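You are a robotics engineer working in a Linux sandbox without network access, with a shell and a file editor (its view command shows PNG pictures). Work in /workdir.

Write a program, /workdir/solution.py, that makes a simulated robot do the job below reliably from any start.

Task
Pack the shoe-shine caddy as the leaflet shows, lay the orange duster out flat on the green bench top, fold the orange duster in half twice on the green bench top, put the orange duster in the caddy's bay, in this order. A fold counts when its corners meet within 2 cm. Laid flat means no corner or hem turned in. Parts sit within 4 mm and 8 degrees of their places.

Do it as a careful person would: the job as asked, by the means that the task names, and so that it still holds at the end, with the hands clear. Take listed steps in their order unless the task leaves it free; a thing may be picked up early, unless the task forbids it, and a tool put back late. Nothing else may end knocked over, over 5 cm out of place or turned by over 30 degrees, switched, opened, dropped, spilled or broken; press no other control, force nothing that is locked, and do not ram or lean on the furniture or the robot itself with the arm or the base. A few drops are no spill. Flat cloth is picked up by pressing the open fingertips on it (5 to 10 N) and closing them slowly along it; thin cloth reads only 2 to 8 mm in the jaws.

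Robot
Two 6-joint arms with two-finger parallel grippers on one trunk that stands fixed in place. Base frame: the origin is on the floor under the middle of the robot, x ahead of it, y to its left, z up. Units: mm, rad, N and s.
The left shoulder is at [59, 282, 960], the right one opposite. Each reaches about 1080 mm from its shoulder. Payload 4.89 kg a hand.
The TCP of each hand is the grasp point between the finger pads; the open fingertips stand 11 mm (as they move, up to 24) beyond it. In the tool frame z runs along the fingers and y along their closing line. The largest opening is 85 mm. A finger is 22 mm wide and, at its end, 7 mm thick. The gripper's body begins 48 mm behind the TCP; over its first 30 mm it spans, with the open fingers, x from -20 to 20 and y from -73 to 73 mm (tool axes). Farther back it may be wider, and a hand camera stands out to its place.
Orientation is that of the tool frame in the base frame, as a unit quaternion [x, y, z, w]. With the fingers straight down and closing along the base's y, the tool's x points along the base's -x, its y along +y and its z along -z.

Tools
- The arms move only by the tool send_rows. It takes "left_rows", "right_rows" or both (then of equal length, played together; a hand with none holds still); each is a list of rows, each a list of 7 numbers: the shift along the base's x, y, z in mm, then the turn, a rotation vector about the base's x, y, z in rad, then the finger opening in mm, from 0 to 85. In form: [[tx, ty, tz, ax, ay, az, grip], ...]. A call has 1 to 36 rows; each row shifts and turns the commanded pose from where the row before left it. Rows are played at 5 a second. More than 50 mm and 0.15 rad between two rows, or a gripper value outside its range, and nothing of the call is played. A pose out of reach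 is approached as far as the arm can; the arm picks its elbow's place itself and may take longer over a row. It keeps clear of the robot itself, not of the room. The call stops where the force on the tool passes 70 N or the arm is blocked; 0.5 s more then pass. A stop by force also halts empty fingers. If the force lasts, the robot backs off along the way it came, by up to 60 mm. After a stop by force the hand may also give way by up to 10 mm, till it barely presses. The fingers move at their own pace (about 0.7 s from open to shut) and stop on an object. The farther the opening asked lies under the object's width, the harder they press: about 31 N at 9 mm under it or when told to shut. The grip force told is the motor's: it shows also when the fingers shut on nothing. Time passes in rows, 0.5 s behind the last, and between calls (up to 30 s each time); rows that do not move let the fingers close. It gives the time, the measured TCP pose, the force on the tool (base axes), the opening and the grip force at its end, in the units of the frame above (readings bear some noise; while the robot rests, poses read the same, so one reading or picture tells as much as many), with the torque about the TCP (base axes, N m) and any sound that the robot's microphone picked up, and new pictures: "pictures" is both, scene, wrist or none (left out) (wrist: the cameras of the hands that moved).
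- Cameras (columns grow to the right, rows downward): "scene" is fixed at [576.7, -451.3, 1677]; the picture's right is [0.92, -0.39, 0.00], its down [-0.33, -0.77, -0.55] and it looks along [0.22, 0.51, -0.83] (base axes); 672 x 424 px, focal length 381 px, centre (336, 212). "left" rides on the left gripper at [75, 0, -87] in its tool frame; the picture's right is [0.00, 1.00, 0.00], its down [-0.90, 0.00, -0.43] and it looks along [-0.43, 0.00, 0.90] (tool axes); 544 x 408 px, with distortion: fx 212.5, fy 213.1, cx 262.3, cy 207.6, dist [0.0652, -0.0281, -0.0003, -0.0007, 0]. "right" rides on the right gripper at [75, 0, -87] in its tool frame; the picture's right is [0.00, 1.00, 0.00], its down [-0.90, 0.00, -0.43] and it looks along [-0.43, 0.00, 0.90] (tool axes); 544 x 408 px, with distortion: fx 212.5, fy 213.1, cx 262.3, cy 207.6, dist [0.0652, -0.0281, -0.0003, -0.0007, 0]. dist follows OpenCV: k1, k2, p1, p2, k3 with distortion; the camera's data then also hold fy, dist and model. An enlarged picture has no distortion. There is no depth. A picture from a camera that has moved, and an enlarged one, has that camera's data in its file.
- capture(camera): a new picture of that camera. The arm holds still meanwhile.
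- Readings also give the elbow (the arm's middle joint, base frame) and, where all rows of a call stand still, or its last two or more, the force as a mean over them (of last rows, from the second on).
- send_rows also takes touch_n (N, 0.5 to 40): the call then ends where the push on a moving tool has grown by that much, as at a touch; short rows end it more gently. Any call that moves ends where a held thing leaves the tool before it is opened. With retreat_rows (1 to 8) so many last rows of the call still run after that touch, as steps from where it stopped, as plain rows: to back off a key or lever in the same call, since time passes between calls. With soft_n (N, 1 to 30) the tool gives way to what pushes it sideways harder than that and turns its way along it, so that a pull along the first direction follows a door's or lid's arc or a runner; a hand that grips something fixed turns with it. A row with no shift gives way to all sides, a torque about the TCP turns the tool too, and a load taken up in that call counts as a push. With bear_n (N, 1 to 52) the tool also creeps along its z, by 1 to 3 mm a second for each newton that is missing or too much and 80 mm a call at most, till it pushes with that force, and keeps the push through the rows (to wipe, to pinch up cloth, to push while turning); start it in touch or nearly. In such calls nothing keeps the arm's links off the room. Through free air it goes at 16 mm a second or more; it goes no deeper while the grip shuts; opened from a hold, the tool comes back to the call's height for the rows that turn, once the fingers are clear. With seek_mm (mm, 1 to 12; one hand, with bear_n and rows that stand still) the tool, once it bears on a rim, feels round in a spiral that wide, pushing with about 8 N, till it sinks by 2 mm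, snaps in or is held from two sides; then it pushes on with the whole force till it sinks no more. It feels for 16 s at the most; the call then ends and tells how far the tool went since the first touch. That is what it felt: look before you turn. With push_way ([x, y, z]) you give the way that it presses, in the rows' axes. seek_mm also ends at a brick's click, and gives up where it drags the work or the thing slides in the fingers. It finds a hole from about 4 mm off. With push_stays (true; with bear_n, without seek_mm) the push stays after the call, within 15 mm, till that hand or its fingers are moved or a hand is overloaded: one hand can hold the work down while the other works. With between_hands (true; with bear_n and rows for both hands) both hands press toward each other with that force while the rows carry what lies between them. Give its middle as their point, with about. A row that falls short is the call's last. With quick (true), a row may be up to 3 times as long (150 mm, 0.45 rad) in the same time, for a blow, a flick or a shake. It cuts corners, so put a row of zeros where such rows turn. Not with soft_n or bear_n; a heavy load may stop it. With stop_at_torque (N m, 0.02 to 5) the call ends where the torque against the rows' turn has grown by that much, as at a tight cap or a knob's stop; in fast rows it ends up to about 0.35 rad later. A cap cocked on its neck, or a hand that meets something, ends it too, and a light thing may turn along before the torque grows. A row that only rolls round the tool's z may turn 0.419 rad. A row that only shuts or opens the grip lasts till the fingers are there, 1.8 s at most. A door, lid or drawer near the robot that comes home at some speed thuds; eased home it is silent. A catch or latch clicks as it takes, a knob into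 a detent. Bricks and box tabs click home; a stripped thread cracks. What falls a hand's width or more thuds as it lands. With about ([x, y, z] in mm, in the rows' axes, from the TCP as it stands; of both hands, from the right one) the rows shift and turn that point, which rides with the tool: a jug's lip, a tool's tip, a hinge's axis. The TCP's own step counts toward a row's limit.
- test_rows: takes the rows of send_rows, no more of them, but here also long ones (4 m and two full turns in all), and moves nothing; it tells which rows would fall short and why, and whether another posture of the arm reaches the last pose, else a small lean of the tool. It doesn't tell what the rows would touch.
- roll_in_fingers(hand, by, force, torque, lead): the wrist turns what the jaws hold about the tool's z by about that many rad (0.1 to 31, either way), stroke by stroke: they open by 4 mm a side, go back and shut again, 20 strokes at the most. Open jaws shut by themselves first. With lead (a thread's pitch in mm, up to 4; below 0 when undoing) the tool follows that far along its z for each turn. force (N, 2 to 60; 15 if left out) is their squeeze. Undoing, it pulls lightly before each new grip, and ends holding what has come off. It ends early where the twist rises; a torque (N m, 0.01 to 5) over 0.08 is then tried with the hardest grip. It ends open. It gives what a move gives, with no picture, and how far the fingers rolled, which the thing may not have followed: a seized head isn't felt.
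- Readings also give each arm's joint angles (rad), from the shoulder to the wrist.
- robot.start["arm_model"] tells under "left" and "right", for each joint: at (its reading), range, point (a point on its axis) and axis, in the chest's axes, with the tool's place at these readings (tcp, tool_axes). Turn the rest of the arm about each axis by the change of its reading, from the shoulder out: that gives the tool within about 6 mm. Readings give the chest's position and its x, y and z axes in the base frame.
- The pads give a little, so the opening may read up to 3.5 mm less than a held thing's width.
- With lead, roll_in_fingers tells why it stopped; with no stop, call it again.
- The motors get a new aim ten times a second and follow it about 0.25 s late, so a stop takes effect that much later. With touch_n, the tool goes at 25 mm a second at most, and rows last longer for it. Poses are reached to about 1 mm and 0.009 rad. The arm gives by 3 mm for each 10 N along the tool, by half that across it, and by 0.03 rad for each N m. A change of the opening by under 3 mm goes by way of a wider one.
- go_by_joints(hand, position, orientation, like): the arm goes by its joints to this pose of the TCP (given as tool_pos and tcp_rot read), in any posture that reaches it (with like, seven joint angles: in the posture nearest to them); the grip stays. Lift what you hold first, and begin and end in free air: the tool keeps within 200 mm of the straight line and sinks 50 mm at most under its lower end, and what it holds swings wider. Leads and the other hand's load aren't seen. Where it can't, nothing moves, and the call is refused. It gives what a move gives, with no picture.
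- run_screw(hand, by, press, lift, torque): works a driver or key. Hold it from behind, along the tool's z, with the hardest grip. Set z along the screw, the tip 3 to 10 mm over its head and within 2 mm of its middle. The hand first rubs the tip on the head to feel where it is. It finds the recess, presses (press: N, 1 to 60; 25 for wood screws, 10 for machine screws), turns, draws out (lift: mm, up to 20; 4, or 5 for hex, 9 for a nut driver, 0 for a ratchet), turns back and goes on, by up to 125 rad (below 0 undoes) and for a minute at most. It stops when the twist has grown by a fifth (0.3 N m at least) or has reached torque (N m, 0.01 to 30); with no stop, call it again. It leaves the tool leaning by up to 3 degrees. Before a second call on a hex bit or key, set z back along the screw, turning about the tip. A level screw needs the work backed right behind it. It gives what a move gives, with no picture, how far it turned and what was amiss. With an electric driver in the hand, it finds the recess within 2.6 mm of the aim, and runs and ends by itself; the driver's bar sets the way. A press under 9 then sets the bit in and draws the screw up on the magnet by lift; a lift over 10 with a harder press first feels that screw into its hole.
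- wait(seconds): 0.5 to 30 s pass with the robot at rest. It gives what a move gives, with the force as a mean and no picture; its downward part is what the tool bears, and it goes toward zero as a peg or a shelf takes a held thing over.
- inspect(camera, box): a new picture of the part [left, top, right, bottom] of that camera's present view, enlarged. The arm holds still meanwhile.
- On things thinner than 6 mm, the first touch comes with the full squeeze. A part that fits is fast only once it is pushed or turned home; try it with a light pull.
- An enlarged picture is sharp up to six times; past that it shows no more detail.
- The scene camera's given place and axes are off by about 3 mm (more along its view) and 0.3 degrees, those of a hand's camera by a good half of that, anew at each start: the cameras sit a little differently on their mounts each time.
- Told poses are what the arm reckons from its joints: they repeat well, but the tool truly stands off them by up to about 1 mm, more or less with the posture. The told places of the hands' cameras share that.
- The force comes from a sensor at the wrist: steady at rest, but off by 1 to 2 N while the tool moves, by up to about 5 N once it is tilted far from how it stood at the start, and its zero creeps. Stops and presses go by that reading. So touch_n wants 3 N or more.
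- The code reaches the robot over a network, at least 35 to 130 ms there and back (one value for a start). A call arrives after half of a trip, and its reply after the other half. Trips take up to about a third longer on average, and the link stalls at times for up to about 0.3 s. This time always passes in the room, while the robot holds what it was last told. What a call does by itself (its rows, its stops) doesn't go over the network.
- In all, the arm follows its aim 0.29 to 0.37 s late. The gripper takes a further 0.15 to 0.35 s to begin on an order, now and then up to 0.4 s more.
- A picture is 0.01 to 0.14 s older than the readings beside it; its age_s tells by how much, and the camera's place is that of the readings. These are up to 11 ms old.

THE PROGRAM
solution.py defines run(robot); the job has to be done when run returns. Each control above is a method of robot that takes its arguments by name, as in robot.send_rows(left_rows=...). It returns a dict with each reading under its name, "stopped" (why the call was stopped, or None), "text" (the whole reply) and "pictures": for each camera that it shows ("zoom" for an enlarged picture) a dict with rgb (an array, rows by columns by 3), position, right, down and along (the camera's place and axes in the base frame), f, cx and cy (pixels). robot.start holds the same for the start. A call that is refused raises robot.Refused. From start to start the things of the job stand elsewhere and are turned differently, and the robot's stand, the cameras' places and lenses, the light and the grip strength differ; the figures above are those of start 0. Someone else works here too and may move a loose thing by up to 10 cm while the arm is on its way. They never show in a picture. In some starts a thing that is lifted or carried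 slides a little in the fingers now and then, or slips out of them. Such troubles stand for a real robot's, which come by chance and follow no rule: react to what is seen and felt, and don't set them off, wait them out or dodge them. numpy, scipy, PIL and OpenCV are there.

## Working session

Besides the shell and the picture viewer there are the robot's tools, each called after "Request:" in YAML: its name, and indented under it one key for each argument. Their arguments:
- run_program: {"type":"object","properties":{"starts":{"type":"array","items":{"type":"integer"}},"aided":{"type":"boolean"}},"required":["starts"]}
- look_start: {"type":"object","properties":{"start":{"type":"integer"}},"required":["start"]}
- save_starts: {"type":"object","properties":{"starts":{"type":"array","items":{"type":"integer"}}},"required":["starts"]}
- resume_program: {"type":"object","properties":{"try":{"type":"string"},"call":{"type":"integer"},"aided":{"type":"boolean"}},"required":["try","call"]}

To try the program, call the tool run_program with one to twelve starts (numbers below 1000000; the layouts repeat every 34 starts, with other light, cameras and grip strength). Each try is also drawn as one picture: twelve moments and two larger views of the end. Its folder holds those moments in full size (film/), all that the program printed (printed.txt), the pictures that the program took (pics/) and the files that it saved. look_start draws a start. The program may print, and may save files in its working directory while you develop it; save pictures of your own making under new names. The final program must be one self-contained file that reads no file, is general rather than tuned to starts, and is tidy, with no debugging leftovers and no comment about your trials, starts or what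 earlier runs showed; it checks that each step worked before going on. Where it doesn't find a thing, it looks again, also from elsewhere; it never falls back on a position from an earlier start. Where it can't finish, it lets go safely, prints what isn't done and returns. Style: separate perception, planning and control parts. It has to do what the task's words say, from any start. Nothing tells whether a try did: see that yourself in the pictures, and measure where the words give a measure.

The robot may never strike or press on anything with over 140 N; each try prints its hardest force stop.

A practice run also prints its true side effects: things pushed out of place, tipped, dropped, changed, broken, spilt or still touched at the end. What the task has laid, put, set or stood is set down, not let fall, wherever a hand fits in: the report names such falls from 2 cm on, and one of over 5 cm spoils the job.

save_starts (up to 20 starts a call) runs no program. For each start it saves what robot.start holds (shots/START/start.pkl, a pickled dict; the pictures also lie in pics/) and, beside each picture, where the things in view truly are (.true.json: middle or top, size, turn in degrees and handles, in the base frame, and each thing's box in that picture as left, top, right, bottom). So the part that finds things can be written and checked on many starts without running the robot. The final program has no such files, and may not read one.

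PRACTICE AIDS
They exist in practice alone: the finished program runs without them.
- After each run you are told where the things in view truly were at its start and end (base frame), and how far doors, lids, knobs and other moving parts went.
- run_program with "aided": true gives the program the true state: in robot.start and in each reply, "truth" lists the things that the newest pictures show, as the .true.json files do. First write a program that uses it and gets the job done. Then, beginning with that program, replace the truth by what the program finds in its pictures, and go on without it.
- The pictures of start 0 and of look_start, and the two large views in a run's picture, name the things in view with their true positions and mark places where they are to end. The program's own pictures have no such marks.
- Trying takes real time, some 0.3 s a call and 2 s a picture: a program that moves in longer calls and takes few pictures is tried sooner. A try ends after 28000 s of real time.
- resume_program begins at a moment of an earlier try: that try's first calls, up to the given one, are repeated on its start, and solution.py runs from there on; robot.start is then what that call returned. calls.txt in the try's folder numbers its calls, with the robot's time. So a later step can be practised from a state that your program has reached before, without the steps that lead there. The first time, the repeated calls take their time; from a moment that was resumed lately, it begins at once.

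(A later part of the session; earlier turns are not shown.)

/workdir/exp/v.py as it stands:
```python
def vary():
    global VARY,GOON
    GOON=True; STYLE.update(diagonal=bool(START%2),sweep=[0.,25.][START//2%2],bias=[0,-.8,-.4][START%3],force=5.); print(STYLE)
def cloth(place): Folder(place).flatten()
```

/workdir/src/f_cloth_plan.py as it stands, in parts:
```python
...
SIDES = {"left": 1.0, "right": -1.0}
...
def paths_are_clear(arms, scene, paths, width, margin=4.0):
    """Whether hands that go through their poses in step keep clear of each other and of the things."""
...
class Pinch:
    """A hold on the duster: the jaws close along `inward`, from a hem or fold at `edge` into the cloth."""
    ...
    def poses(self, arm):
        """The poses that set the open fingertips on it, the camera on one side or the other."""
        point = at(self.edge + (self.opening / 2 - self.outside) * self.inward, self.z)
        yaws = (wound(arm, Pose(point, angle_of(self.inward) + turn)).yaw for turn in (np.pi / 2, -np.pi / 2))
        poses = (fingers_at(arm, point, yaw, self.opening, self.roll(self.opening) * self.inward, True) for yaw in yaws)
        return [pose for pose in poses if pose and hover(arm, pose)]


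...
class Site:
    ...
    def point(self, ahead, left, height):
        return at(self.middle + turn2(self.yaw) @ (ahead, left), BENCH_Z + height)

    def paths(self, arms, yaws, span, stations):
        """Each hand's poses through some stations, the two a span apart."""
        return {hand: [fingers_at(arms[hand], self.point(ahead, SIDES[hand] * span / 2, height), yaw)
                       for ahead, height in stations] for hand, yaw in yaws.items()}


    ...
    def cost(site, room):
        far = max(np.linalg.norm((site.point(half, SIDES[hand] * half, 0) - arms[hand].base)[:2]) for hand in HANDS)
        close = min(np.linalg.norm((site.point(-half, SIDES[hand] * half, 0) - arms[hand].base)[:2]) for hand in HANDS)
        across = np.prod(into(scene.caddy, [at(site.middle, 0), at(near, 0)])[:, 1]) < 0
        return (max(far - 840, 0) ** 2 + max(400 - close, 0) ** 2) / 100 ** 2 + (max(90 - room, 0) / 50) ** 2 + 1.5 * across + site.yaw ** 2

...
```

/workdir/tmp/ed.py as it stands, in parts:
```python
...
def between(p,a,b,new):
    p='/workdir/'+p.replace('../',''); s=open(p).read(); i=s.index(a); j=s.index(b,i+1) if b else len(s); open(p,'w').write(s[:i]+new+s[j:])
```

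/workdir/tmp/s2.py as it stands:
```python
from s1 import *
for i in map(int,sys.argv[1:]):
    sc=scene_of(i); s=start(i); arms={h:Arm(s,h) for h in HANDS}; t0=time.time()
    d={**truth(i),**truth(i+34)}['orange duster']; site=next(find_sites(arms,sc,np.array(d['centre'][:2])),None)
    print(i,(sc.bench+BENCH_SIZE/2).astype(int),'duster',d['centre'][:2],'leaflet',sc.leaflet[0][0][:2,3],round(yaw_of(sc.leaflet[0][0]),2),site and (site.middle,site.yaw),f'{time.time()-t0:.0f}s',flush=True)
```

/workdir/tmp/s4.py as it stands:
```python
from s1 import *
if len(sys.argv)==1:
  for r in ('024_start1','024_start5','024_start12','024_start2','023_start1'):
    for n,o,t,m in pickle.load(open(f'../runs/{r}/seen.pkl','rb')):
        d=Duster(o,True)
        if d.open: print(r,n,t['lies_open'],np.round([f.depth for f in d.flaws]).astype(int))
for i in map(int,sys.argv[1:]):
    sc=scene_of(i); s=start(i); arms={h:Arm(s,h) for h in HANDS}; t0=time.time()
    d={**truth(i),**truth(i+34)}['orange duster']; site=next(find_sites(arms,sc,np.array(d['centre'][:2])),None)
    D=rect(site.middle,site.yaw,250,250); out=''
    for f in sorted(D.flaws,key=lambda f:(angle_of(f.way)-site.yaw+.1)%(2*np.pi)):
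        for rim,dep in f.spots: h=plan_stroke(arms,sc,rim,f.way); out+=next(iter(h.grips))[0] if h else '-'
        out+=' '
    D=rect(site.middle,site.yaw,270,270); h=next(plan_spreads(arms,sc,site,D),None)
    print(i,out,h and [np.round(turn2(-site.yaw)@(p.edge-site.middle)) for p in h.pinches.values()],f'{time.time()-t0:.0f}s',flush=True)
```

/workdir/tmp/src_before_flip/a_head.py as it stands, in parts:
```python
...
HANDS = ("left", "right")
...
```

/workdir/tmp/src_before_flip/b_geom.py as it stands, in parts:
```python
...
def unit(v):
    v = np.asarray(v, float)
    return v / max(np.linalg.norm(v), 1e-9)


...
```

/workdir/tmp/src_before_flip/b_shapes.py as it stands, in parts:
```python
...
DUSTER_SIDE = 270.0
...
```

```bash
cd /workdir/tmp; python3 - <<'E'
from ed import *
between('src/f_cloth_plan.py','''    for site, _ in sorted(roomy''','''STYLE =''','''    def workable(site):
        yaws = {hand: site.yaw - SIDES[hand] * np.pi / 2 for hand in HANDS}
        return paths_are_clear(arms, scene, site.paths(arms, yaws, DUSTER_SIDE, site.DRAW), 40, 15)

    def within_reach(site):
        corners = {hand: site.point(half + 10, SIDES[hand] * half, 0)[:2] for hand in HANDS}
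        return all(Pinch(corner, unit(site.middle - corner)).poses(arms[hand]) for hand, corner in corners.items())

    sites = [site for site, _ in sorted(roomy, key=lambda one: cost(*one))]
    return filter(workable, itertools.chain(filter(within_reach, sites), sites))


''')
E
python3 s2.py 0 1 2 3 4 5 6 7 8 9 > s2a.txt & python3 s2.py 10 11 12 13 14 15 16 17 18 19 > s2b.txt; wait; cat s2a.txt s2b.txt | sed 's/duster.*(array/ /' | paste - -; python3 s4.py 0 8 2 > s2a.txt & python3 s4.py 11 13 18 > s2b.txt; wait; cat s2a.txt s2b.txt; cd ..; ./mk.sh exp/c0.py exp/v.py exp/c1.py
```

```text
0 [980 200]  ([ 835., -260.]), 0.25) 0s	1 [630   0]  ([560., 340.]), -0.25) 1s
2 [930 100]  ([810., 365.]), -0.5) 1s	3 [780  50]  ([635., 315.]), -0.25) 1s
4 [730 100]  ([585., 365.]), -0.25) 1s	5 [880  50]  ([760., 315.]), -0.5) 1s
6 [580 150]  ([510., 390.]), -0.25) 2s	7 [830  50]  ([710., 315.]), -0.5) 1s
8 [930 200]  ([ 785., -260.]), 0.25) 1s	9 [630 100]  ([535., 365.]), -0.25) 1s
10 [830 100]  ([710., 365.]), -0.5) 1s	11 [980   0]  ([835., 240.]), -0.25) 0s
12 [580 150]  ([460., 390.]), 0.0) 2s	13 [930 150]  ([810., 390.]), -0.5) 1s
14 [880 100]  ([760., 365.]), -0.5) 1s	15 [930  50]  ([810., 315.]), -0.5) 1s
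16 [780  50]  ([635., 315.]), -0.25) 1s	17 [780 150]  ([660., 415.]), -0.5) 1s
18 [930 100]  ([810., 365.]), -0.5) 1s	19 [830 100]  ([710., 365.]), -0.5) 1s
0 rrrr r rrrr r rrrr r rrrr r  [array([135., 135.]), array([ 135., -122.])] 1s
8 rrrr r rrrl r lrrr r rrrr r  [array([135., 122.]), array([ 135., -122.])] 1s
2 llll l llll l llll l llll l  [array([135., 122.]), array([ 135., -122.])] 1s
11 llll l llll l llll l llll l  [array([135., 135.]), array([ 135., -122.])] 1s
13 llll l llll l llll l llll l  [array([135., 122.]), array([ 135., -122.])] 1s
18 llll l llll l llll l llll l  [array([135., 122.]), array([ 135., -122.])] 1s
built
```

Request:
run_program:
  starts: [0,1,2,3,4,5,6,7,8,9,10,11]
  aided: true

```text
start 0: the program ran to its end; ended at 127 s after 72 calls; force stops 0; side effects: none; picture: runs/062_start0/film.png
truly, at the start (base frame, mm): black wax tin middle [823.0, -332.0, 753.0], turned -115.0 degrees; brown wax tin middle [1027.0, -99.0, 753.0], turned -137.0 degrees; cream wax tin middle [790.0, -181.0, 753.0], turned 71.0 degrees; black dauber middle [660.0, -64.0, 768.0], turned -72.0 degrees; brown dauber middle [950.0, -296.0, 768.0], turned 159.0 degrees; cream dauber middle [759.0, -250.0, 768.0], turned 91.0 degrees; blue cream pot middle [651.0, -170.0, 763.0], turned 173.0 degrees; red cream pot middle [992.0, -215.0, 763.0], turned -117.0 degrees; black buffing brush middle [867.0, -148.0, 758.0], turned -107.0 degrees; brown buffing brush middle [742.0, -83.0, 758.0], turned 31.0 degrees; orange duster middle [845.0, 373.0, 761.0], its own corners [[934.0, 401.0, 745.0], [909.0, 325.0, 742.0], [880.0, 336.0, 767.0], [758.0, 459.0, 742.0]], 26% lying open; green bench top top [980.0, 200.0, 740.0], turned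 -90.0 degrees; caddy's bay top [752.0, 90.0, 752.0], turned -90.0 degrees; shoe-shine caddy middle [845.0, 90.0, 758.0], turned -90.0 degrees
truly, at the end (base frame, mm): black wax tin middle [823.0, -332.0, 753.0], turned -115.0 degrees; brown wax tin middle [1027.0, -99.0, 753.0], turned -137.0 degrees; cream wax tin middle [790.0, -181.0, 753.0], turned 71.0 degrees; black dauber middle [660.0, -64.0, 768.0], turned -72.0 degrees; brown dauber middle [950.0, -296.0, 768.0], turned 159.0 degrees; cream dauber middle [759.0, -250.0, 768.0], turned 91.0 degrees; blue cream pot middle [651.0, -170.0, 763.0], turned 173.0 degrees; red cream pot middle [992.0, -215.0, 763.0], turned -117.0 degrees; black buffing brush middle [867.0, -148.0, 758.0], turned -107.0 degrees; brown buffing brush middle [668.0, -288.0, 755.0], turned 35.0 degrees; orange duster middle [845.0, 373.0, 761.0], its own corners [[934.0, 401.0, 745.0], [909.0, 325.0, 742.0], [880.0, 336.0, 767.0], [758.0, 459.0, 742.0]], 26% lying open; green bench top top [980.0, 200.0, 740.0], turned -90.0 degrees; caddy's bay top [752.0, 90.0, 752.0], turned -90.0 degrees

start 1: the program ran to its end; ended at 16 s after 11 calls; force stops 0; side effects: none; picture: runs/062_start1/film.png
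truly, at the start (base frame, mm): black wax tin middle [677.0, -275.0, 753.0], turned 169.0 degrees; brown wax tin middle [339.0, -584.0, 753.0], turned 58.0 degrees; cream wax tin middle [659.0, -384.0, 753.0], turned 124.0 degrees; black dauber middle [540.0, -263.0, 768.0], turned -1.0 degrees; brown dauber middle [447.0, -262.0, 768.0], turned -107.0 degrees; cream dauber middle [614.0, -275.0, 768.0], turned 22.0 degrees; blue cream pot middle [555.0, -454.0, 763.0], turned -143.0 degrees; red cream pot middle [333.0, -419.0, 763.0], turned -132.0 degrees; black buffing brush middle [359.0, -297.0, 758.0], turned 46.0 degrees; brown buffing brush middle [423.0, -402.0, 758.0], turned 7.0 degrees; orange duster middle [448.0, 146.0, 758.0], its own corners [[555.0, 169.0, 784.0], [494.0, 78.0, 742.0], [459.0, 98.0, 761.0], [400.0, 259.0, 747.0]], 30% lying open; green bench top top [630.0, 0.0, 740.0], turned -90.0 degrees; caddy's bay top [402.0, -110.0, 752.0], turned -90.0 degrees; shoe-shine caddy middle [495.0, -110.0, 758.0], turned -90.0 degrees; leaflet middle [841.0, -80.0, 873.0], turned -87.0 degrees
truly, at the end (base frame, mm): black wax tin middle [677.0, -275.0, 753.0], turned 169.0 degrees; brown wax tin middle [339.0, -584.0, 753.0], turned 58.0 degrees; cream wax tin middle [659.0, -384.0, 753.0], turned 124.0 degrees; black dauber middle [540.0, -263.0, 768.0], turned -1.0 degrees; brown dauber middle [447.0, -262.0, 768.0], turned -107.0 degrees; cream dauber middle [614.0, -275.0, 768.0], turned 22.0 degrees; blue cream pot middle [555.0, -454.0, 763.0], turned -143.0 degrees; red cream pot middle [333.0, -419.0, 763.0], turned -132.0 degrees; black buffing brush middle [359.0, -297.0, 758.0], turned 46.0 degrees; brown buffing brush middle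 [423.0, -402.0, 758.0], turned 7.0 degrees; orange duster middle [448.0, 146.0, 758.0], its own corners [[555.0, 169.0, 784.0], [494.0, 78.0, 742.0], [459.0, 98.0, 761.0], [400.0, 259.0, 747.0]], 30% lying open; green bench top top [630.0, 0.0, 740.0], turned -90.0 degrees; caddy's bay top [402.0, -110.0, 752.0], turned -90.0 degrees; leaflet middle [841.0, -80.0, 873.0], turned -87.0 degrees

start 2: the program ran to its end; ended at 438 s after 167 calls; force stops 0; side effects: none; picture: runs/062_start2/film.png
truly, at the start (base frame, mm): black wax tin middle [794.0, -361.0, 753.0], turned -137.0 degrees; brown wax tin middle [656.0, -253.0, 753.0], turned -10.0 degrees; cream wax tin middle [1048.0, -280.0, 753.0], turned -107.0 degrees; black dauber middle [892.0, -260.0, 768.0], turned 122.0 degrees; brown dauber middle [695.0, -320.0, 768.0], turned 143.0 degrees; cream dauber middle [676.0, -435.0, 768.0], turned 160.0 degrees; blue cream pot middle [750.0, -489.0, 763.0], turned -116.0 degrees; red cream pot middle [625.0, -330.0, 763.0], turned 87.0 degrees; black buffing brush middle [774.0, -265.0, 758.0], turned 3.0 degrees; brown buffing brush middle [920.0, -412.0, 758.0], turned 37.0 degrees; orange duster middle [789.0, 240.0, 755.0], its own corners [[868.0, 308.0, 745.0], [863.0, 229.0, 741.0], [800.0, 120.0, 774.0], [672.0, 299.0, 745.0]], 37% lying open; green bench top top [930.0, 100.0, 740.0], turned -90.0 degrees; caddy's bay top [702.0, -10.0, 752.0], turned -90.0 degrees; shoe-shine caddy middle [795.0, -10.0, 758.0], turned -90.0 degrees
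truly, at the end (base frame, mm): black wax tin middle [794.0, -361.0, 753.0], turned -137.0 degrees; brown wax tin middle [656.0, -253.0, 753.0], turned -10.0 degrees; cream wax tin middle [1048.0, -280.0, 753.0], turned -107.0 degrees; black dauber middle [892.0, -260.0, 768.0], turned 122.0 degrees; brown dauber middle [695.0, -320.0, 768.0], turned 143.0 degrees; cream dauber middle [676.0, -435.0, 768.0], turned 160.0 degrees; blue cream pot middle [750.0, -489.0, 763.0], turned -116.0 degrees; red cream pot middle [625.0, -330.0, 763.0], turned 87.0 degrees; black buffing brush middle [774.0, -265.0, 758.0], turned 3.0 degrees; brown buffing brush middle [920.0, -412.0, 758.0], turned 37.0 degrees; orange duster middle [704.0, 399.0, 747.0], its own corners [[625.0, 296.0, 741.0], [788.0, 310.0, 741.0], [795.0, 565.0, 745.0], [757.0, 378.0, 741.0]], 47% lying open; green bench top top [930.0, 100.0, 740.0], turned -90.0 degrees; caddy's bay top [702.0, -10.0, 752.0], turned -90.0 degrees

start 3: the program ran to its end; ended at 965 s after 483 calls; force stops 0; side effects: none; picture: runs/062_start3/film.png
truly, at the start (base frame, mm): black wax tin middle [530.0, -331.0, 753.0], turned -113.0 degrees; brown wax tin middle [490.0, -243.0, 753.0], turned -152.0 degrees; cream wax tin middle [780.0, -351.0, 753.0], turned -39.0 degrees; black dauber middle [510.0, -400.0, 768.0], turned -33.0 degrees; brown dauber middle [599.0, -345.0, 768.0], turned 76.0 degrees; cream dauber middle [649.0, -280.0, 768.0], turned -24.0 degrees; blue cream pot middle [874.0, -359.0, 763.0], turned 9.0 degrees; red cream pot middle [531.0, -493.0, 763.0], turned 97.0 degrees; black buffing brush middle [811.0, -261.0, 758.0], turned 173.0 degrees; brown buffing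 brush middle [662.0, -496.0, 758.0], turned 102.0 degrees; orange duster middle [575.0, 273.0, 760.0], its own corners [[664.0, 312.0, 752.0], [645.0, 230.0, 742.0], [611.0, 241.0, 766.0], [478.0, 357.0, 741.0]], 28% lying open; green bench top top [780.0, 50.0, 740.0], turned -90.0 degrees; caddy's bay top [552.0, -60.0, 752.0], turned -90.0 degrees; shoe-shine caddy middle [645.0, -60.0, 758.0], turned -90.0 degrees
truly, at the end (base frame, mm): black wax tin middle [530.0, -331.0, 753.0], turned -113.0 degrees; brown wax tin middle [490.0, -243.0, 753.0], turned -152.0 degrees; cream wax tin middle [780.0, -351.0, 753.0], turned -39.0 degrees; black dauber middle [510.0, -400.0, 768.0], turned -33.0 degrees; brown dauber middle [599.0, -345.0, 768.0], turned 76.0 degrees; cream dauber middle [649.0, -280.0, 768.0], turned -24.0 degrees; blue cream pot middle [874.0, -359.0, 763.0], turned 9.0 degrees; red cream pot middle [531.0, -493.0, 763.0], turned 97.0 degrees; black buffing brush middle [811.0, -261.0, 758.0], turned 173.0 degrees; brown buffing brush middle [662.0, -496.0, 758.0], turned 102.0 degrees; orange duster middle [522.0, 329.0, 738.0], its own corners [[583.0, 148.0, 741.0], [389.0, 263.0, 674.0], [456.0, 508.0, 746.0], [654.0, 379.0, 741.0]], 93% lying open; green bench top top [780.0, 50.0, 740.0], turned -90.0 degrees; caddy's bay top [552.0, -60.0, 752.0], turned -90.0 degrees

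start 4: the program ran to its end; ended at 595 s after 240 calls; force stops 0; side effects: none; picture: runs/062_start4/film.png
truly, at the start (base frame, mm): black wax tin middle [537.0, -234.0, 753.0], turned -76.0 degrees; brown wax tin middle [432.0, -182.0, 753.0], turned -95.0 degrees; cream wax tin middle [706.0, -188.0, 753.0], turned -79.0 degrees; black dauber middle [473.0, -276.0, 768.0], turned 114.0 degrees; brown dauber middle [429.0, -257.0, 768.0], turned 0.0 degrees; cream dauber middle [871.0, -229.0, 768.0], turned 145.0 degrees; blue cream pot middle [538.0, -308.0, 763.0], turned 33.0 degrees; red cream pot middle [456.0, -363.0, 763.0], turned -6.0 degrees; black buffing brush middle [798.0, -309.0, 758.0], turned -176.0 degrees; brown buffing brush middle [572.0, -427.0, 758.0], turned 36.0 degrees; orange duster middle [626.0, 339.0, 758.0], its own corners [[654.0, 450.0, 741.0], [696.0, 309.0, 748.0], [659.0, 290.0, 766.0], [533.0, 413.0, 746.0]], 30% lying open; green bench top top [730.0, 100.0, 740.0], turned -90.0 degrees; caddy's bay top [502.0, -10.0, 752.0], turned -90.0 degrees; shoe-shine caddy middle [595.0, -10.0, 758.0], turned -90.0 degrees
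truly, at the end (base frame, mm): black wax tin middle [537.0, -234.0, 753.0], turned -76.0 degrees; brown wax tin middle [432.0, -182.0, 753.0], turned -95.0 degrees; cream wax tin middle [706.0, -188.0, 753.0], turned -79.0 degrees; black dauber middle [473.0, -276.0, 768.0], turned 114.0 degrees; brown dauber middle [429.0, -257.0, 768.0], turned 0.0 degrees; cream dauber middle [871.0, -229.0, 768.0], turned 145.0 degrees; blue cream pot middle [538.0, -308.0, 763.0], turned 33.0 degrees; red cream pot middle [456.0, -363.0, 763.0], turned -6.0 degrees; black buffing brush middle [798.0, -309.0, 758.0], turned -176.0 degrees; brown buffing brush middle [572.0, -427.0, 758.0], turned 36.0 degrees; orange duster middle [503.0, 330.0, 741.0], its own corners [[416.0, 507.0, 741.0], [674.0, 416.0, 742.0], [588.0, 153.0, 741.0], [344.0, 247.0, 752.0]], 100% lying open; green bench top top [730.0, 100.0, 740.0], turned -90.0 degrees; caddy's bay top [502.0, -10.0, 752.0], turned -90.0 degrees

start 5: the program ran to its end; ended at 468 s after 195 calls; force stops 0; side effects: none; picture: runs/062_start5/film.png
truly, at the start (base frame, mm): black wax tin middle [740.0, -289.0, 753.0], turned 111.0 degrees; brown wax tin middle [632.0, -232.0, 753.0], turned 25.0 degrees; cream wax tin middle [612.0, -493.0, 753.0], turned 99.0 degrees; black dauber middle [674.0, -336.0, 768.0], turned 60.0 degrees; brown dauber middle [764.0, -492.0, 768.0], turned -91.0 degrees; cream dauber middle [735.0, -379.0, 768.0], turned -154.0 degrees; blue cream pot middle [852.0, -232.0, 763.0], turned 149.0 degrees; red cream pot middle [542.0, -401.0, 763.0], turned -84.0 degrees; black buffing brush middle [618.0, -370.0, 758.0], turned -85.0 degrees; brown buffing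 brush middle [945.0, -427.0, 758.0], turned 100.0 degrees; orange duster middle [729.0, 315.0, 752.0], its own corners [[827.0, 405.0, 741.0], [786.0, 268.0, 741.0], [663.0, 199.0, 750.0], [670.0, 431.0, 745.0]], 44% lying open; green bench top top [880.0, 50.0, 740.0], turned -90.0 degrees; caddy's bay top [652.0, -60.0, 752.0], turned -90.0 degrees; shoe-shine caddy middle [745.0, -60.0, 758.0], turned -90.0 degrees
truly, at the end (base frame, mm): black wax tin middle [740.0, -289.0, 753.0], turned 111.0 degrees; brown wax tin middle [632.0, -232.0, 753.0], turned 25.0 degrees; cream wax tin middle [612.0, -493.0, 753.0], turned 99.0 degrees; black dauber middle [674.0, -336.0, 768.0], turned 60.0 degrees; brown dauber middle [764.0, -492.0, 768.0], turned -91.0 degrees; cream dauber middle [735.0, -379.0, 768.0], turned -154.0 degrees; blue cream pot middle [852.0, -232.0, 763.0], turned 149.0 degrees; red cream pot middle [542.0, -401.0, 763.0], turned -84.0 degrees; black buffing brush middle [618.0, -370.0, 758.0], turned -85.0 degrees; brown buffing brush middle [945.0, -427.0, 758.0], turned 100.0 degrees; orange duster middle [758.0, 348.0, 742.0], its own corners [[931.0, 435.0, 741.0], [843.0, 177.0, 745.0], [582.0, 261.0, 741.0], [673.0, 518.0, 748.0]], 100% lying open; green bench top top [880.0, 50.0, 740.0], turned -90.0 degrees; caddy's bay top [652.0, -60.0, 752.0], turned -90.0 degrees

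start 6: the program ran to its end; ended at 1017 s after 454 calls; force stops 0; side effects: none; picture: runs/062_start6/film.png
truly, at the start (base frame, mm): black wax tin middle [541.0, -407.0, 753.0], turned 0.0 degrees; brown wax tin middle [321.0, -197.0, 753.0], turned -96.0 degrees; cream wax tin middle [453.0, -200.0, 753.0], turned 91.0 degrees; black dauber middle [378.0, -348.0, 768.0], turned -117.0 degrees; brown dauber middle [462.0, -143.0, 768.0], turned 77.0 degrees; cream dauber middle [436.0, -319.0, 768.0], turned -95.0 degrees; red cream pot middle [378.0, -288.0, 763.0], turned 116.0 degrees; black buffing brush middle [673.0, -194.0, 758.0], turned -9.0 degrees; brown buffing brush middle [601.0, -296.0, 758.0], turned 10.0 degrees; orange duster middle [396.0, 398.0, 759.0], its own corners [[453.0, 488.0, 749.0], [436.0, 341.0, 742.0], [419.0, 346.0, 741.0], [330.0, 493.0, 741.0]], 26% lying open; green bench top top [580.0, 150.0, 740.0], turned -90.0 degrees; caddy's bay top [352.0, 40.0, 752.0], turned -90.0 degrees; leaflet middle [798.0, 157.0, 873.0], turned -91.0 degrees; shoe-shine caddy middle [445.0, 40.0, 758.0], turned -90.0 degrees
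truly, at the end (base frame, mm): black wax tin middle [541.0, -407.0, 753.0], turned 0.0 degrees; brown wax tin middle [321.0, -197.0, 753.0], turned -96.0 degrees; cream wax tin middle [453.0, -200.0, 753.0], turned 91.0 degrees; black dauber middle [378.0, -348.0, 768.0], turned -117.0 degrees; brown dauber middle [462.0, -143.0, 768.0], turned 77.0 degrees; cream dauber middle [436.0, -319.0, 768.0], turned -95.0 degrees; blue cream pot middle [248.0, -230.0, 763.0], turned 117.0 degrees; red cream pot middle [378.0, -288.0, 763.0], turned 116.0 degrees; black buffing brush middle [673.0, -194.0, 758.0], turned -9.0 degrees; brown buffing brush middle [601.0, -296.0, 758.0], turned 10.0 degrees; orange duster middle [472.0, 385.0, 743.0], its own corners [[448.0, 546.0, 743.0], [594.0, 481.0, 741.0], [505.0, 222.0, 741.0], [344.0, 310.0, 743.0]], 77% lying open; green bench top top [580.0, 150.0, 740.0], turned -90.0 degrees; caddy's bay top [352.0, 40.0, 752.0], turned -90.0 degrees

start 7: the program ran to its end; ended at 704 s after 337 calls; force stops 0; side effects: none; picture: runs/062_start7/film.png
truly, at the start (base frame, mm): black wax tin middle [837.0, -463.0, 753.0], turned -159.0 degrees; brown wax tin middle [562.0, -348.0, 753.0], turned -112.0 degrees; cream wax tin middle [734.0, -258.0, 753.0], turned 116.0 degrees; black dauber middle [832.0, -368.0, 768.0], turned 126.0 degrees; brown dauber middle [544.0, -481.0, 768.0], turned -160.0 degrees; cream dauber middle [617.0, -239.0, 768.0], turned 125.0 degrees; blue cream pot middle [700.0, -456.0, 763.0], turned 93.0 degrees; red cream pot middle [538.0, -425.0, 763.0], turned 82.0 degrees; black buffing brush middle [820.0, -282.0, 758.0], turned -72.0 degrees; brown buffing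 brush middle [895.0, -339.0, 758.0], turned -90.0 degrees; orange duster middle [666.0, 179.0, 759.0], its own corners [[754.0, 207.0, 745.0], [728.0, 145.0, 742.0], [691.0, 134.0, 754.0], [583.0, 270.0, 750.0]], 30% lying open; green bench top top [830.0, 50.0, 740.0], turned -90.0 degrees; caddy's bay top [602.0, -60.0, 752.0], turned -90.0 degrees; shoe-shine caddy middle [695.0, -60.0, 758.0], turned -90.0 degrees
truly, at the end (base frame, mm): black wax tin middle [837.0, -463.0, 753.0], turned -159.0 degrees; brown wax tin middle [562.0, -348.0, 753.0], turned -112.0 degrees; cream wax tin middle [734.0, -258.0, 753.0], turned 116.0 degrees; black dauber middle [832.0, -368.0, 768.0], turned 126.0 degrees; brown dauber middle [544.0, -481.0, 768.0], turned -160.0 degrees; cream dauber middle [617.0, -239.0, 768.0], turned 125.0 degrees; blue cream pot middle [700.0, -456.0, 763.0], turned 93.0 degrees; red cream pot middle [538.0, -425.0, 763.0], turned 82.0 degrees; black buffing brush middle [820.0, -282.0, 758.0], turned -72.0 degrees; brown buffing brush middle [895.0, -339.0, 758.0], turned -90.0 degrees; orange duster middle [722.0, 326.0, 741.0], its own corners [[688.0, 513.0, 743.0], [534.0, 293.0, 751.0], [755.0, 137.0, 741.0], [902.0, 357.0, 751.0]], 100% lying open; green bench top top [830.0, 50.0, 740.0], turned -90.0 degrees; caddy's bay top [602.0, -60.0, 752.0], turned -90.0 degrees

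start 8: the program ran to its end; ended at 503 s after 206 calls; force stops 0; side effects: none; picture: runs/062_start8/film.png
truly, at the start (base frame, mm): black wax tin middle [776.0, -398.0, 753.0], turned 130.0 degrees; brown wax tin middle [1068.0, -220.0, 753.0], turned 126.0 degrees; cream wax tin middle [631.0, -255.0, 753.0], turned -160.0 degrees; black dauber middle [618.0, -105.0, 768.0], turned -41.0 degrees; brown dauber middle [743.0, -280.0, 768.0], turned 25.0 degrees; cream dauber middle [958.0, -237.0, 768.0], turned 36.0 degrees; blue cream pot middle [773.0, -74.0, 763.0], turned -70.0 degrees; red cream pot middle [877.0, -139.0, 763.0], turned -129.0 degrees; black buffing brush middle [960.0, -100.0, 758.0], turned 104.0 degrees; brown buffing brush middle [811.0, -223.0, 758.0], turned -3.0 degrees; orange duster middle [687.0, 423.0, 758.0], its own corners [[787.0, 430.0, 748.0], [737.0, 367.0, 743.0], [607.0, 328.0, 741.0], [645.0, 536.0, 746.0]], 34% lying open; green bench top top [930.0, 200.0, 740.0], turned -90.0 degrees; caddy's bay top [702.0, 90.0, 752.0], turned -90.0 degrees; shoe-shine caddy middle [795.0, 90.0, 758.0], turned -90.0 degrees
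truly, at the end (base frame, mm): black wax tin middle [776.0, -398.0, 753.0], turned 130.0 degrees; brown wax tin middle [1068.0, -220.0, 753.0], turned 126.0 degrees; cream wax tin middle [605.0, -269.0, 753.0], turned -154.0 degrees; black dauber middle [618.0, -105.0, 768.0], turned -41.0 degrees; brown dauber middle [732.0, -298.0, 752.0], turned -81.0 degrees; cream dauber middle [862.0, -322.0, 752.0], turned 85.0 degrees; blue cream pot middle [773.0, -74.0, 763.0], turned -70.0 degrees; red cream pot middle [867.0, -99.0, 763.0], turned -115.0 degrees; black buffing brush middle [960.0, -100.0, 758.0], turned 104.0 degrees; brown buffing brush middle [811.0, -225.0, 758.0], turned -3.0 degrees; orange duster middle [772.0, -244.0, 752.0], its own corners [[678.0, -393.0, 744.0], [615.0, -175.0, 741.0], [871.0, -118.0, 766.0], [919.0, -340.0, 747.0]], 80% lying open; green bench top top [930.0, 200.0, 740.0], turned -90.0 degrees; caddy's bay top [702.0, 90.0, 752.0], turned -90.0 degrees

start 9: the program ran to its end; ended at 960 s after 435 calls; force stops 0; side effects: none; picture: runs/062_start9/film.png
truly, at the start (base frame, mm): black wax tin middle [546.0, -185.0, 753.0], turned -19.0 degrees; brown wax tin middle [401.0, -226.0, 753.0], turned -3.0 degrees; cream wax tin middle [392.0, -349.0, 753.0], turned -175.0 degrees; black dauber middle [556.0, -292.0, 768.0], turned -146.0 degrees; brown dauber middle [363.0, -470.0, 768.0], turned 45.0 degrees; cream dauber middle [355.0, -418.0, 768.0], turned 136.0 degrees; blue cream pot middle [501.0, -452.0, 763.0], turned -22.0 degrees; red cream pot middle [304.0, -349.0, 763.0], turned -15.0 degrees; black buffing brush middle [659.0, -194.0, 758.0], turned 90.0 degrees; brown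 buffing brush middle [658.0, -369.0, 758.0], turned 150.0 degrees; orange duster middle [512.0, 252.0, 758.0], its own corners [[578.0, 350.0, 768.0], [575.0, 195.0, 741.0], [539.0, 190.0, 741.0], [408.0, 297.0, 755.0]], 29% lying open; green bench top top [630.0, 100.0, 740.0], turned -90.0 degrees; caddy's bay top [402.0, -10.0, 752.0], turned -90.0 degrees; leaflet middle [839.0, -85.0, 873.0], turned -80.0 degrees; shoe-shine caddy middle [495.0, -10.0, 758.0], turned -90.0 degrees
truly, at the end (base frame, mm): black wax tin middle [546.0, -185.0, 753.0], turned -19.0 degrees; brown wax tin middle [401.0, -226.0, 753.0], turned -3.0 degrees; cream wax tin middle [392.0, -349.0, 753.0], turned -175.0 degrees; black dauber middle [556.0, -292.0, 768.0], turned -146.0 degrees; brown dauber middle [363.0, -470.0, 768.0], turned 45.0 degrees; cream dauber middle [355.0, -418.0, 768.0], turned 136.0 degrees; blue cream pot middle [501.0, -452.0, 763.0], turned -22.0 degrees; red cream pot middle [304.0, -349.0, 763.0], turned -15.0 degrees; black buffing brush middle [659.0, -194.0, 758.0], turned 90.0 degrees; brown buffing brush middle [658.0, -369.0, 758.0], turned 150.0 degrees; orange duster middle [486.0, 315.0, 741.0], its own corners [[431.0, 497.0, 743.0], [650.0, 364.0, 760.0], [544.0, 130.0, 741.0], [315.0, 266.0, 757.0]], 100% lying open; green bench top top [630.0, 100.0, 740.0], turned -90.0 degrees; caddy's bay top [402.0, -10.0, 752.0], turned -90.0 degrees

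start 10: the program ran to its end; ended at 1324 s after 669 calls; force stops 0; side effects: none; picture: runs/062_start10/film.png
truly, at the start (base frame, mm): black wax tin middle [805.0, -442.0, 753.0], turned 154.0 degrees; brown wax tin middle [693.0, -393.0, 753.0], turned 144.0 degrees; cream wax tin middle [698.0, -171.0, 753.0], turned 87.0 degrees; black dauber middle [673.0, -299.0, 768.0], turned 36.0 degrees; brown dauber middle [613.0, -183.0, 768.0], turned 88.0 degrees; cream dauber middle [884.0, -366.0, 768.0], turned 140.0 degrees; blue cream pot middle [558.0, -225.0, 763.0], turned -58.0 degrees; red cream pot middle [620.0, -315.0, 763.0], turned -85.0 degrees; black buffing brush middle [796.0, -203.0, 758.0], turned -148.0 degrees; brown buffing brush middle [771.0, -303.0, 758.0], turned -15.0 degrees; orange duster middle [632.0, 310.0, 759.0], its own corners [[712.0, 373.0, 754.0], [700.0, 288.0, 753.0], [634.0, 184.0, 744.0], [522.0, 362.0, 748.0]], 34% lying open; green bench top top [830.0, 100.0, 740.0], turned -90.0 degrees; caddy's bay top [602.0, -10.0, 752.0], turned -90.0 degrees; shoe-shine caddy middle [695.0, -10.0, 758.0], turned -90.0 degrees
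truly, at the end (base frame, mm): black wax tin middle [805.0, -442.0, 753.0], turned 154.0 degrees; brown wax tin middle [693.0, -393.0, 753.0], turned 144.0 degrees; cream wax tin middle [698.0, -171.0, 753.0], turned 87.0 degrees; black dauber middle [673.0, -299.0, 768.0], turned 36.0 degrees; brown dauber middle [613.0, -183.0, 768.0], turned 88.0 degrees; cream dauber middle [884.0, -366.0, 768.0], turned 140.0 degrees; blue cream pot middle [558.0, -225.0, 763.0], turned -58.0 degrees; red cream pot middle [620.0, -315.0, 763.0], turned -85.0 degrees; black buffing brush middle [796.0, -203.0, 758.0], turned -148.0 degrees; brown buffing brush middle [771.0, -303.0, 758.0], turned -15.0 degrees; orange duster middle [624.0, 413.0, 743.0], its own corners [[593.0, 576.0, 745.0], [507.0, 323.0, 743.0], [688.0, 235.0, 744.0], [794.0, 485.0, 741.0]], 82% lying open; green bench top top [830.0, 100.0, 740.0], turned -90.0 degrees; caddy's bay top [602.0, -10.0, 752.0], turned -90.0 degrees

start 11: the program ran to its end; ended at 842 s after 383 calls; force stops 0; side effects: none; picture: runs/062_start11/film.png
truly, at the start (base frame, mm): black wax tin middle [813.0, -287.0, 753.0], turned 88.0 degrees; brown wax tin middle [756.0, -409.0, 753.0], turned 71.0 degrees; cream wax tin middle [889.0, -453.0, 753.0], turned 163.0 degrees; black dauber middle [678.0, -552.0, 768.0], turned 163.0 degrees; brown dauber middle [677.0, -342.0, 768.0], turned -52.0 degrees; cream dauber middle [713.0, -487.0, 768.0], turned 85.0 degrees; blue cream pot middle [837.0, -375.0, 763.0], turned -173.0 degrees; red cream pot middle [761.0, -508.0, 763.0], turned 84.0 degrees; black buffing brush middle [949.0, -285.0, 758.0], turned 31.0 degrees; brown buffing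 brush middle [1066.0, -384.0, 758.0], turned 42.0 degrees; orange duster middle [775.0, 155.0, 757.0], its own corners [[875.0, 199.0, 761.0], [830.0, 110.0, 745.0], [753.0, 41.0, 746.0], [697.0, 244.0, 748.0]], 33% lying open; green bench top top [980.0, 0.0, 740.0], turned -90.0 degrees; caddy's bay top [752.0, -110.0, 752.0], turned -90.0 degrees
truly, at the end (base frame, mm): black wax tin middle [813.0, -287.0, 753.0], turned 88.0 degrees; brown wax tin middle [756.0, -409.0, 753.0], turned 71.0 degrees; cream wax tin middle [889.0, -453.0, 753.0], turned 163.0 degrees; black dauber middle [678.0, -552.0, 768.0], turned 163.0 degrees; brown dauber middle [677.0, -342.0, 768.0], turned -52.0 degrees; cream dauber middle [713.0, -487.0, 768.0], turned 85.0 degrees; blue cream pot middle [837.0, -375.0, 763.0], turned -173.0 degrees; red cream pot middle [761.0, -508.0, 763.0], turned 84.0 degrees; black buffing brush middle [949.0, -285.0, 758.0], turned 31.0 degrees; brown buffing brush middle [1066.0, -384.0, 758.0], turned 42.0 degrees; orange duster middle [779.0, 274.0, 744.0], its own corners [[946.0, 350.0, 743.0], [823.0, 118.0, 741.0], [678.0, 162.0, 748.0], [713.0, 388.0, 741.0]], 75% lying open; green bench top top [980.0, 0.0, 740.0], turned -90.0 degrees; caddy's bay top [752.0, -110.0, 752.0], turned -90.0 degrees
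```

```bash
cd /workdir; for s in 0 1 2 3 4 5; do echo "== $s"; cut -c1-130 runs/062_start$s/dev.txt | sed 's/ seen//; s/pinched/P/' ; done
```

```text
== 0
{'diagonal': False, 'sweep': 0.0, 'bias': 0, 'force': 5.0}
[22 39] 0.27/0.26 3:0.7 -:0.3 0:0.1 -:0.1 
[22 39] site [ 830. -269.] 0.25
duster: the duster can't be taken up; looking again
[28 49] 0.12/0.26 -:0.7 -:0.2 -:0.1 -:0.0 
duster: the duster can't be taken up; looking again
[33 58] 0.12/0.26 -:0.4 -:0.3 -:0.1 -:0.0 
duster: the duster can't be taken up; looking again
[38 65] 0.12/0.26 -:0.9 -:0.2 -:0.1 -:0.0 
duster: the duster can't be taken up; looking again
[43 73] 0.12/0.26 -:0.4 -:0.2 -:0.2 -:0.0 
duster: the duster can't be taken up; looking again
[48 80] 0.12/0.26 -:0.4 -:0.1 -:0.1 -:0.0 
duster: the duster can't be taken up; looking again
[53 88] 0.12/0.26 -:0.7 -:0.2 -:0.2 -:0.1 
duster: the duster can't be taken up; looking again
[56 93] 0.06/0.26 -:0.6 -:0.5 -:0.5 -:0.0 
[64 108] P r:- w30.0 g30
      call 69 send_rows heard: thud
[72 127] 0.05/0.26 -:0.2 -:0.2 -:0.2 -:0.2 
GAVE UP the duster does not lie flat
real 139.68780326843262
== 1
{'diagonal': True, 'sweep': 0.0, 'bias': -0.8, 'force': 5.0}
GAVE UP the caddy is not to be
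real 19.83705472946167
== 2
{'diagonal': False, 'sweep': 25.0, 'bias': -0.4, 'force': 5.0}
[22 40] 0.44/0.37 3:0.7 -:0.2 -:0.2 -:0.1 
[22 40] site [803. 364.] -0.5
[29 58] P l:3 r:1 w2.8 g15 w3.2 g20
[40 94] 0.54/0.53 0:0.9 -:0.2 3:0.2 -:0.0 
[48 116] P l:3 r:0 w2.4 g20 w2.4 g14
      call 52 send_rows stopped in row 12 (right hand): the held thing left the tool; the commanded
duster: stopped in row 12 (right hand): the held thing left the tool; the commanded pose is now the measured one; looking again
[60 145] 0.72/0.7 0:0.9 2:0.8 1:0.8 -:0.2 
[71 174] P l:2 r:0 w2.8 g10 w2.8 g14
[82 204] 0.49/0.49 2:0.2 1:0.1 -:0.1 0:0.1 
[93 235] P l:1 r:0 w4.0 g20 w2.4 g9
[102 262] 0.50/0.5 -:0.2 0:0.1 0:0.1 2:0.1 
[108 277] P l:- w6.0 g20
[114 294] 0.36/0.37 2:0.3 -:0.2 0:0.2 
[123 316] P l:- w5.6 g4
[129 332] 0.34/0.35 -:0.4 2:0.2 -:0.1 -:0.1 
[140 363] P l:2 r:- w0.0 g3 w10.8 g18
duster: the duster is not in the jaws; looking again
[147 381] 0.35/0.35 -:0.3 2:0.3 -:0.1 -:0.1 
[154 404] P l:2 r:- w2.0 g20 w9.6 g19
[167 438] 0.48/0.47 1:0.5 -:0.3 2:0.3 -:0.1 
GAVE UP the duster does not lie flat
real 772.5001623630524
== 3
{'diagonal': True, 'sweep': 25.0, 'bias': 0, 'force': 5.0}
[24 40] 0.28/0.28 3:0.7 -:0.2 -:0.2 -:0.1 
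[24 40] site [630. 316.] -0.25
[34 69] P l:3 r:1 w2.9 g12 w2.9 g7
[45 99] 0.53/0.53 0:0.7 -:0.4 -:0.2 3:0.1 
[52 122] P l:3 r:0 w2.3 g17 w2.0 g15
[71 160] 0.88/0.86 in 34 true [-66, -13, -57, -19] z [31, 0, 3, 2] 
    wipe 179deg [30, 33, 34, 41]
      call 78 send_rows stopped in row 3 (left hand): the held thing left the tool; the commanded p
      call 84 send_rows stopped in row 3 (left hand): the held thing left the tool; the commanded p
      call 90 send_rows stopped in row 3 (left hand): the held thing left the tool; the commanded p
[98 207] 0.90/0.88 in 30 true [-47, 3, -57, -8] z [7, 0, 4, 7] 
    wipe -172deg [28, 30, 30, 29]
      call 104 send_rows stopped in row 3 (left hand): the held thing left the tool; the commanded p
      call 116 send_rows stopped in row 3 (left hand): the held thing left the tool; the commanded p
[124 252] 0.94/0.97 in 22 true [-9, 3, -4, -8] z [-24, 0, 4, 14] 
    wipe -168deg [11, 16, 22, 29]
[151 299] 0.62/0.64 1:0.8 0:0.7 2:0.6 3:0.4 
[158 321] P l:2 r:1 w2.0 g15 w2.3 g22
[177 356] 0.90/0.88 in 30 true [-55, -16, -67, 4] z [0, 2, 14, 3] 
    wipe -179deg [32, 30, 29, 32]
      call 198 send_rows stopped in row 3 (left hand): the held thing left the tool; the commanded p
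      call 204 send_rows stopped in row 3 (left hand): the held thing left the tool; the commanded p
[206 407] 0.85/0.87 -:0.9 0:0.7 -:0.4 3:0.3 
[213 425] P l:3 r:0 w2.3 g20 w2.0 g19
[232 461] 0.79/0.77 in 65 true [-95, 1, -119, -8] z [6, 0, 0, 2] 
    wipe -179deg [66, 65, 62, 51]
      call 239 send_rows stopped in row 3 (left hand): the held thing left the tool; the commanded p
      call 251 send_rows stopped in row 3 (left hand): the held thing left the tool; the commanded p
      call 258 send_rows stopped in row 3 (left hand): the held thing left the tool; the commanded p
[260 508] 0.80/0.78 in 63 true [-99, -3, -76, -10] z [6, 0, 3, 2] 
    wipe -3deg [55, 63, 61, 48]
      call 280 send_rows stopped in row 3 (left hand): the held thing left the tool; the commanded p
[288 558] 0.76/0.73 -:0.9 -:0.7 2:0.6 -:0.5 
[298 584] P l:2 r:- w2.9 g9 w2.3 g27
[317 620] 0.86/0.83 in 53 true [-101, -12, -50, -33] z [0, 1, 17, 0] 
    wipe 169deg [31, 33, 53, 74]
      call 323 send_rows stopped in row 3 (left hand): the held thing left the tool; the commanded p
      call 335 send_rows stopped in row 3 (left hand): the held thing left the tool; the commanded p
      call 341 send_rows stopped in row 3 (left hand): the held thing left the tool; the commanded p
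[345 668] 0.96/0.94 in 26 true [-68, -27, -24, -27] z [0, 1, 7, 0] 
    wipe -146deg [22]
[354 689] 0.91/0.91 2:0.8 0:0.6 -:0.3 -:0.1 
[361 711] P l:- r:0 w4.3 g28 w2.3 g15
[380 749] 0.71/0.69 -:0.7 2:0.6 1:0.4 -:0.2 
[387 767] P l:2 r:1 w2.3 g15 w2.3 g34
[406 803] 0.76/0.75 -:0.9 0:0.7 2:0.1 2:0.0 
[413 823] P l:2 r:- w4.9 g34 w7.9 g28
[432 861] 0.84/0.82 in 43 true [-93, -17, -52, -32] z [0, 2, 0, 0] 
    wipe -179deg [49, 31, 43, 57]
      call 456 send_rows stopped in row 3 (left hand): the held thing left the tool; the commanded p
[458 907] 0.91/0.9 in 32 true [-86, -22, -45, -28] z [0, 1, 22, 0] 
    wipe 39deg [32]
[467 925] 0.92/0.89 in 32 true [-85, -20, -46, -30] z [0, 1, 21, 0] 
    wipe -142deg [24]
[475 945] 0.93/0.91 in 30 true [-76, -13, -45, -31] z [0, 1, 20, 0] 
    wipe -144deg [18]
[483 964] 0.92/0.93 2:0.9 0:0.7 -:0.3 -:0.1 
GAVE UP the duster does not lie flat
real 1580.401769399643
== 4
{'diagonal': False, 'sweep': 0.0, 'bias': -0.8, 'force': 5.0}
[22 39] 0.30/0.3 0:0.8 3:0.4 -:0.4 -:0.2 
[22 39] site [582. 364.] -0.25
[31 66] P l:0 r:- w2.3 g26 w2.9 g24
[40 94] 0.42/0.41 3:0.7 0:0.2 -:0.2 2:0.1 
[48 118] P l:0 r:3 w2.9 g15 w2.3 g31
[63 153] 0.70/0.69 -:1.0 2:0.9 1:0.2 0:0.1 
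[70 172] P l:1 r:2 w2.0 g21 w2.3 g31
[79 198] 1.02/0.99 in 19 true [-4, 0, -17, -21] z [14, 0, 9, 0] 
    wipe -48deg [19]
      call 85 send_rows stopped in row 3 (left hand): the held thing left the tool; the commanded p
[87 214] 1.03/1.0 in 16 true [-1, 1, -14, -15] z [14, 0, 9, 0] 
    wipe -48deg [16]
      call 93 send_rows stopped in row 3 (left hand): the held thing left the tool; the commanded p
[95 231] 1.02/0.99 in 15 true [-1, 0, -17, -17] z [14, 0, 9, 0] 
[103 256] P l:0 r:- w2.0 g12 w2.9 g32
[112 281] 1.00/0.97 in 18 true [7, 5, -25, -20] z [0, 4, 0, 18] 
    wipe -148deg [18]
      call 119 send_rows stopped in row 3 (left hand): the held thing left the tool; the commanded p
[121 303] 1.02/1.0 in 23 true [6, 2, -1, -4] z [0, 4, 0, 11] 
[128 321] P l:1 r:2 w2.3 g27 w2.3 g32
[137 346] 1.04/1.0 in 15 true [-2, 3, -14, -13] z [5, 14, 9, 0] 
    wipe -44deg [15]
[145 362] 1.03/1.0 in 15 true [-3, 3, -15, -13] z [5, 14, 9, 0] 
    wipe 136deg [7]
[153 377] 1.04/1.0 in 14 true [1, 4, -14, -13] z [5, 11, 9, 0] 
[163 406] P l:0 r:3 w1.6 g23 w2.9 g6
[172 430] 1.02/0.99 in 10 true [-3, 5, -4, -11] z [0, 0, 0, 15] 
    wipe -144deg [10]
      call 178 send_rows stopped in row 3 (left hand): the held thing left the tool; the commanded p
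[180 451] 1.03/1.0 in 7 true [-1, 5, 3, -3] z [0, 0, 0, 14] 
    wipe 36deg [7]
[188 467] 1.03/1.0 in 7 true [0, 6, 1, -4] z [0, 0, 0, 14] 
FLAT
[195 486] P l:1 r:2 w2.3 g32 w2.3 g24
[204 511] 1.03/1.0 in 4 true [-7, 5, 4, 0] z [5, 16, 13, 0] 
FLAT
[215 541] P l:0 r:3 w2.0 g8 w2.3 g26
[230 573] 1.03/1.0 in 13 true [4, 7, -21, 1] z [0, 1, 0, 19] 
    wipe -140deg [13]
[240 594] 1.01/1.0 in 12 true [4, 7, -8, 0] z [0, 1, 0, 11] 
GAVE UP the duster does not lie flat
real 965.266839504242
== 5
{'diagonal': True, 'sweep': 0.0, 'bias': -0.4, 'force': 5.0}
[22 39] 0.44/0.44 2:0.8 0:0.8 3:0.7 1:0.0 
[22 39] site [759. 316.] -0.5
[33 67] P l:0 r:2 w0.0 g10 w2.1 g28
duster: the duster is not in the jaws; looking again
[40 81] 0.44/0.43 3:0.8 2:0.7 0:0.6 -:0.1 
[48 99] P l:0 r:2 w2.1 g27 w2.1 g32
[61 131] 0.43/0.44 1:0.5 2:0.4 -:0.2 0:0.2 
[68 149] P l:0 r:1 w8.7 g28 w2.4 g32
[79 174] 0.38/0.39 -:0.6 2:0.6 -:0.2 -:0.1 
[87 200] P l:- r:2 w2.4 g24 w1.5 g27
[100 229] 0.43/0.43 -:0.7 2:0.6 -:0.3 -:0.1 
[107 248] P l:- w3.3 g21
[113 265] 0.31/0.3 3:0.5 -:0.2 -:0.1 1:0.1 
[123 296] P l:- r:1 w2.4 g7 w3.9 g20
[134 325] 0.47/0.46 0:0.6 1:0.3 -:0.1 -:0.1 
[143 350] P l:0 r:1 w2.1 g17 w2.4 g26
[152 374] 1.00/0.97 in 12 true [-9, -8, 4, -7] z [3, 10, 1, 0] 
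    wipe -134deg [12]
[162 395] 1.01/0.99 in 19 true [-10, -3, 6, -6] z [2, 0, 1, 0] 
[170 414] P l:3 r:2 w2.1 g26 w2.1 g32
[179 438] 1.03/1.0 in 13 true [-4, -1, -3, -6] z [0, 8, 0, 12] 
    wipe 145deg [11]
[187 453] 1.03/1.0 in 12 true [-4, -1, 4, 1] z [0, 8, 0, 7] 
    wipe -35deg [12]
[195 468] 1.04/1.0 in 4 true [3, 4, 3, 1] z [0, 4, 0, 7] 
FLAT
GAVE UP the duster does not lie flat
real 918.5404510498047
```

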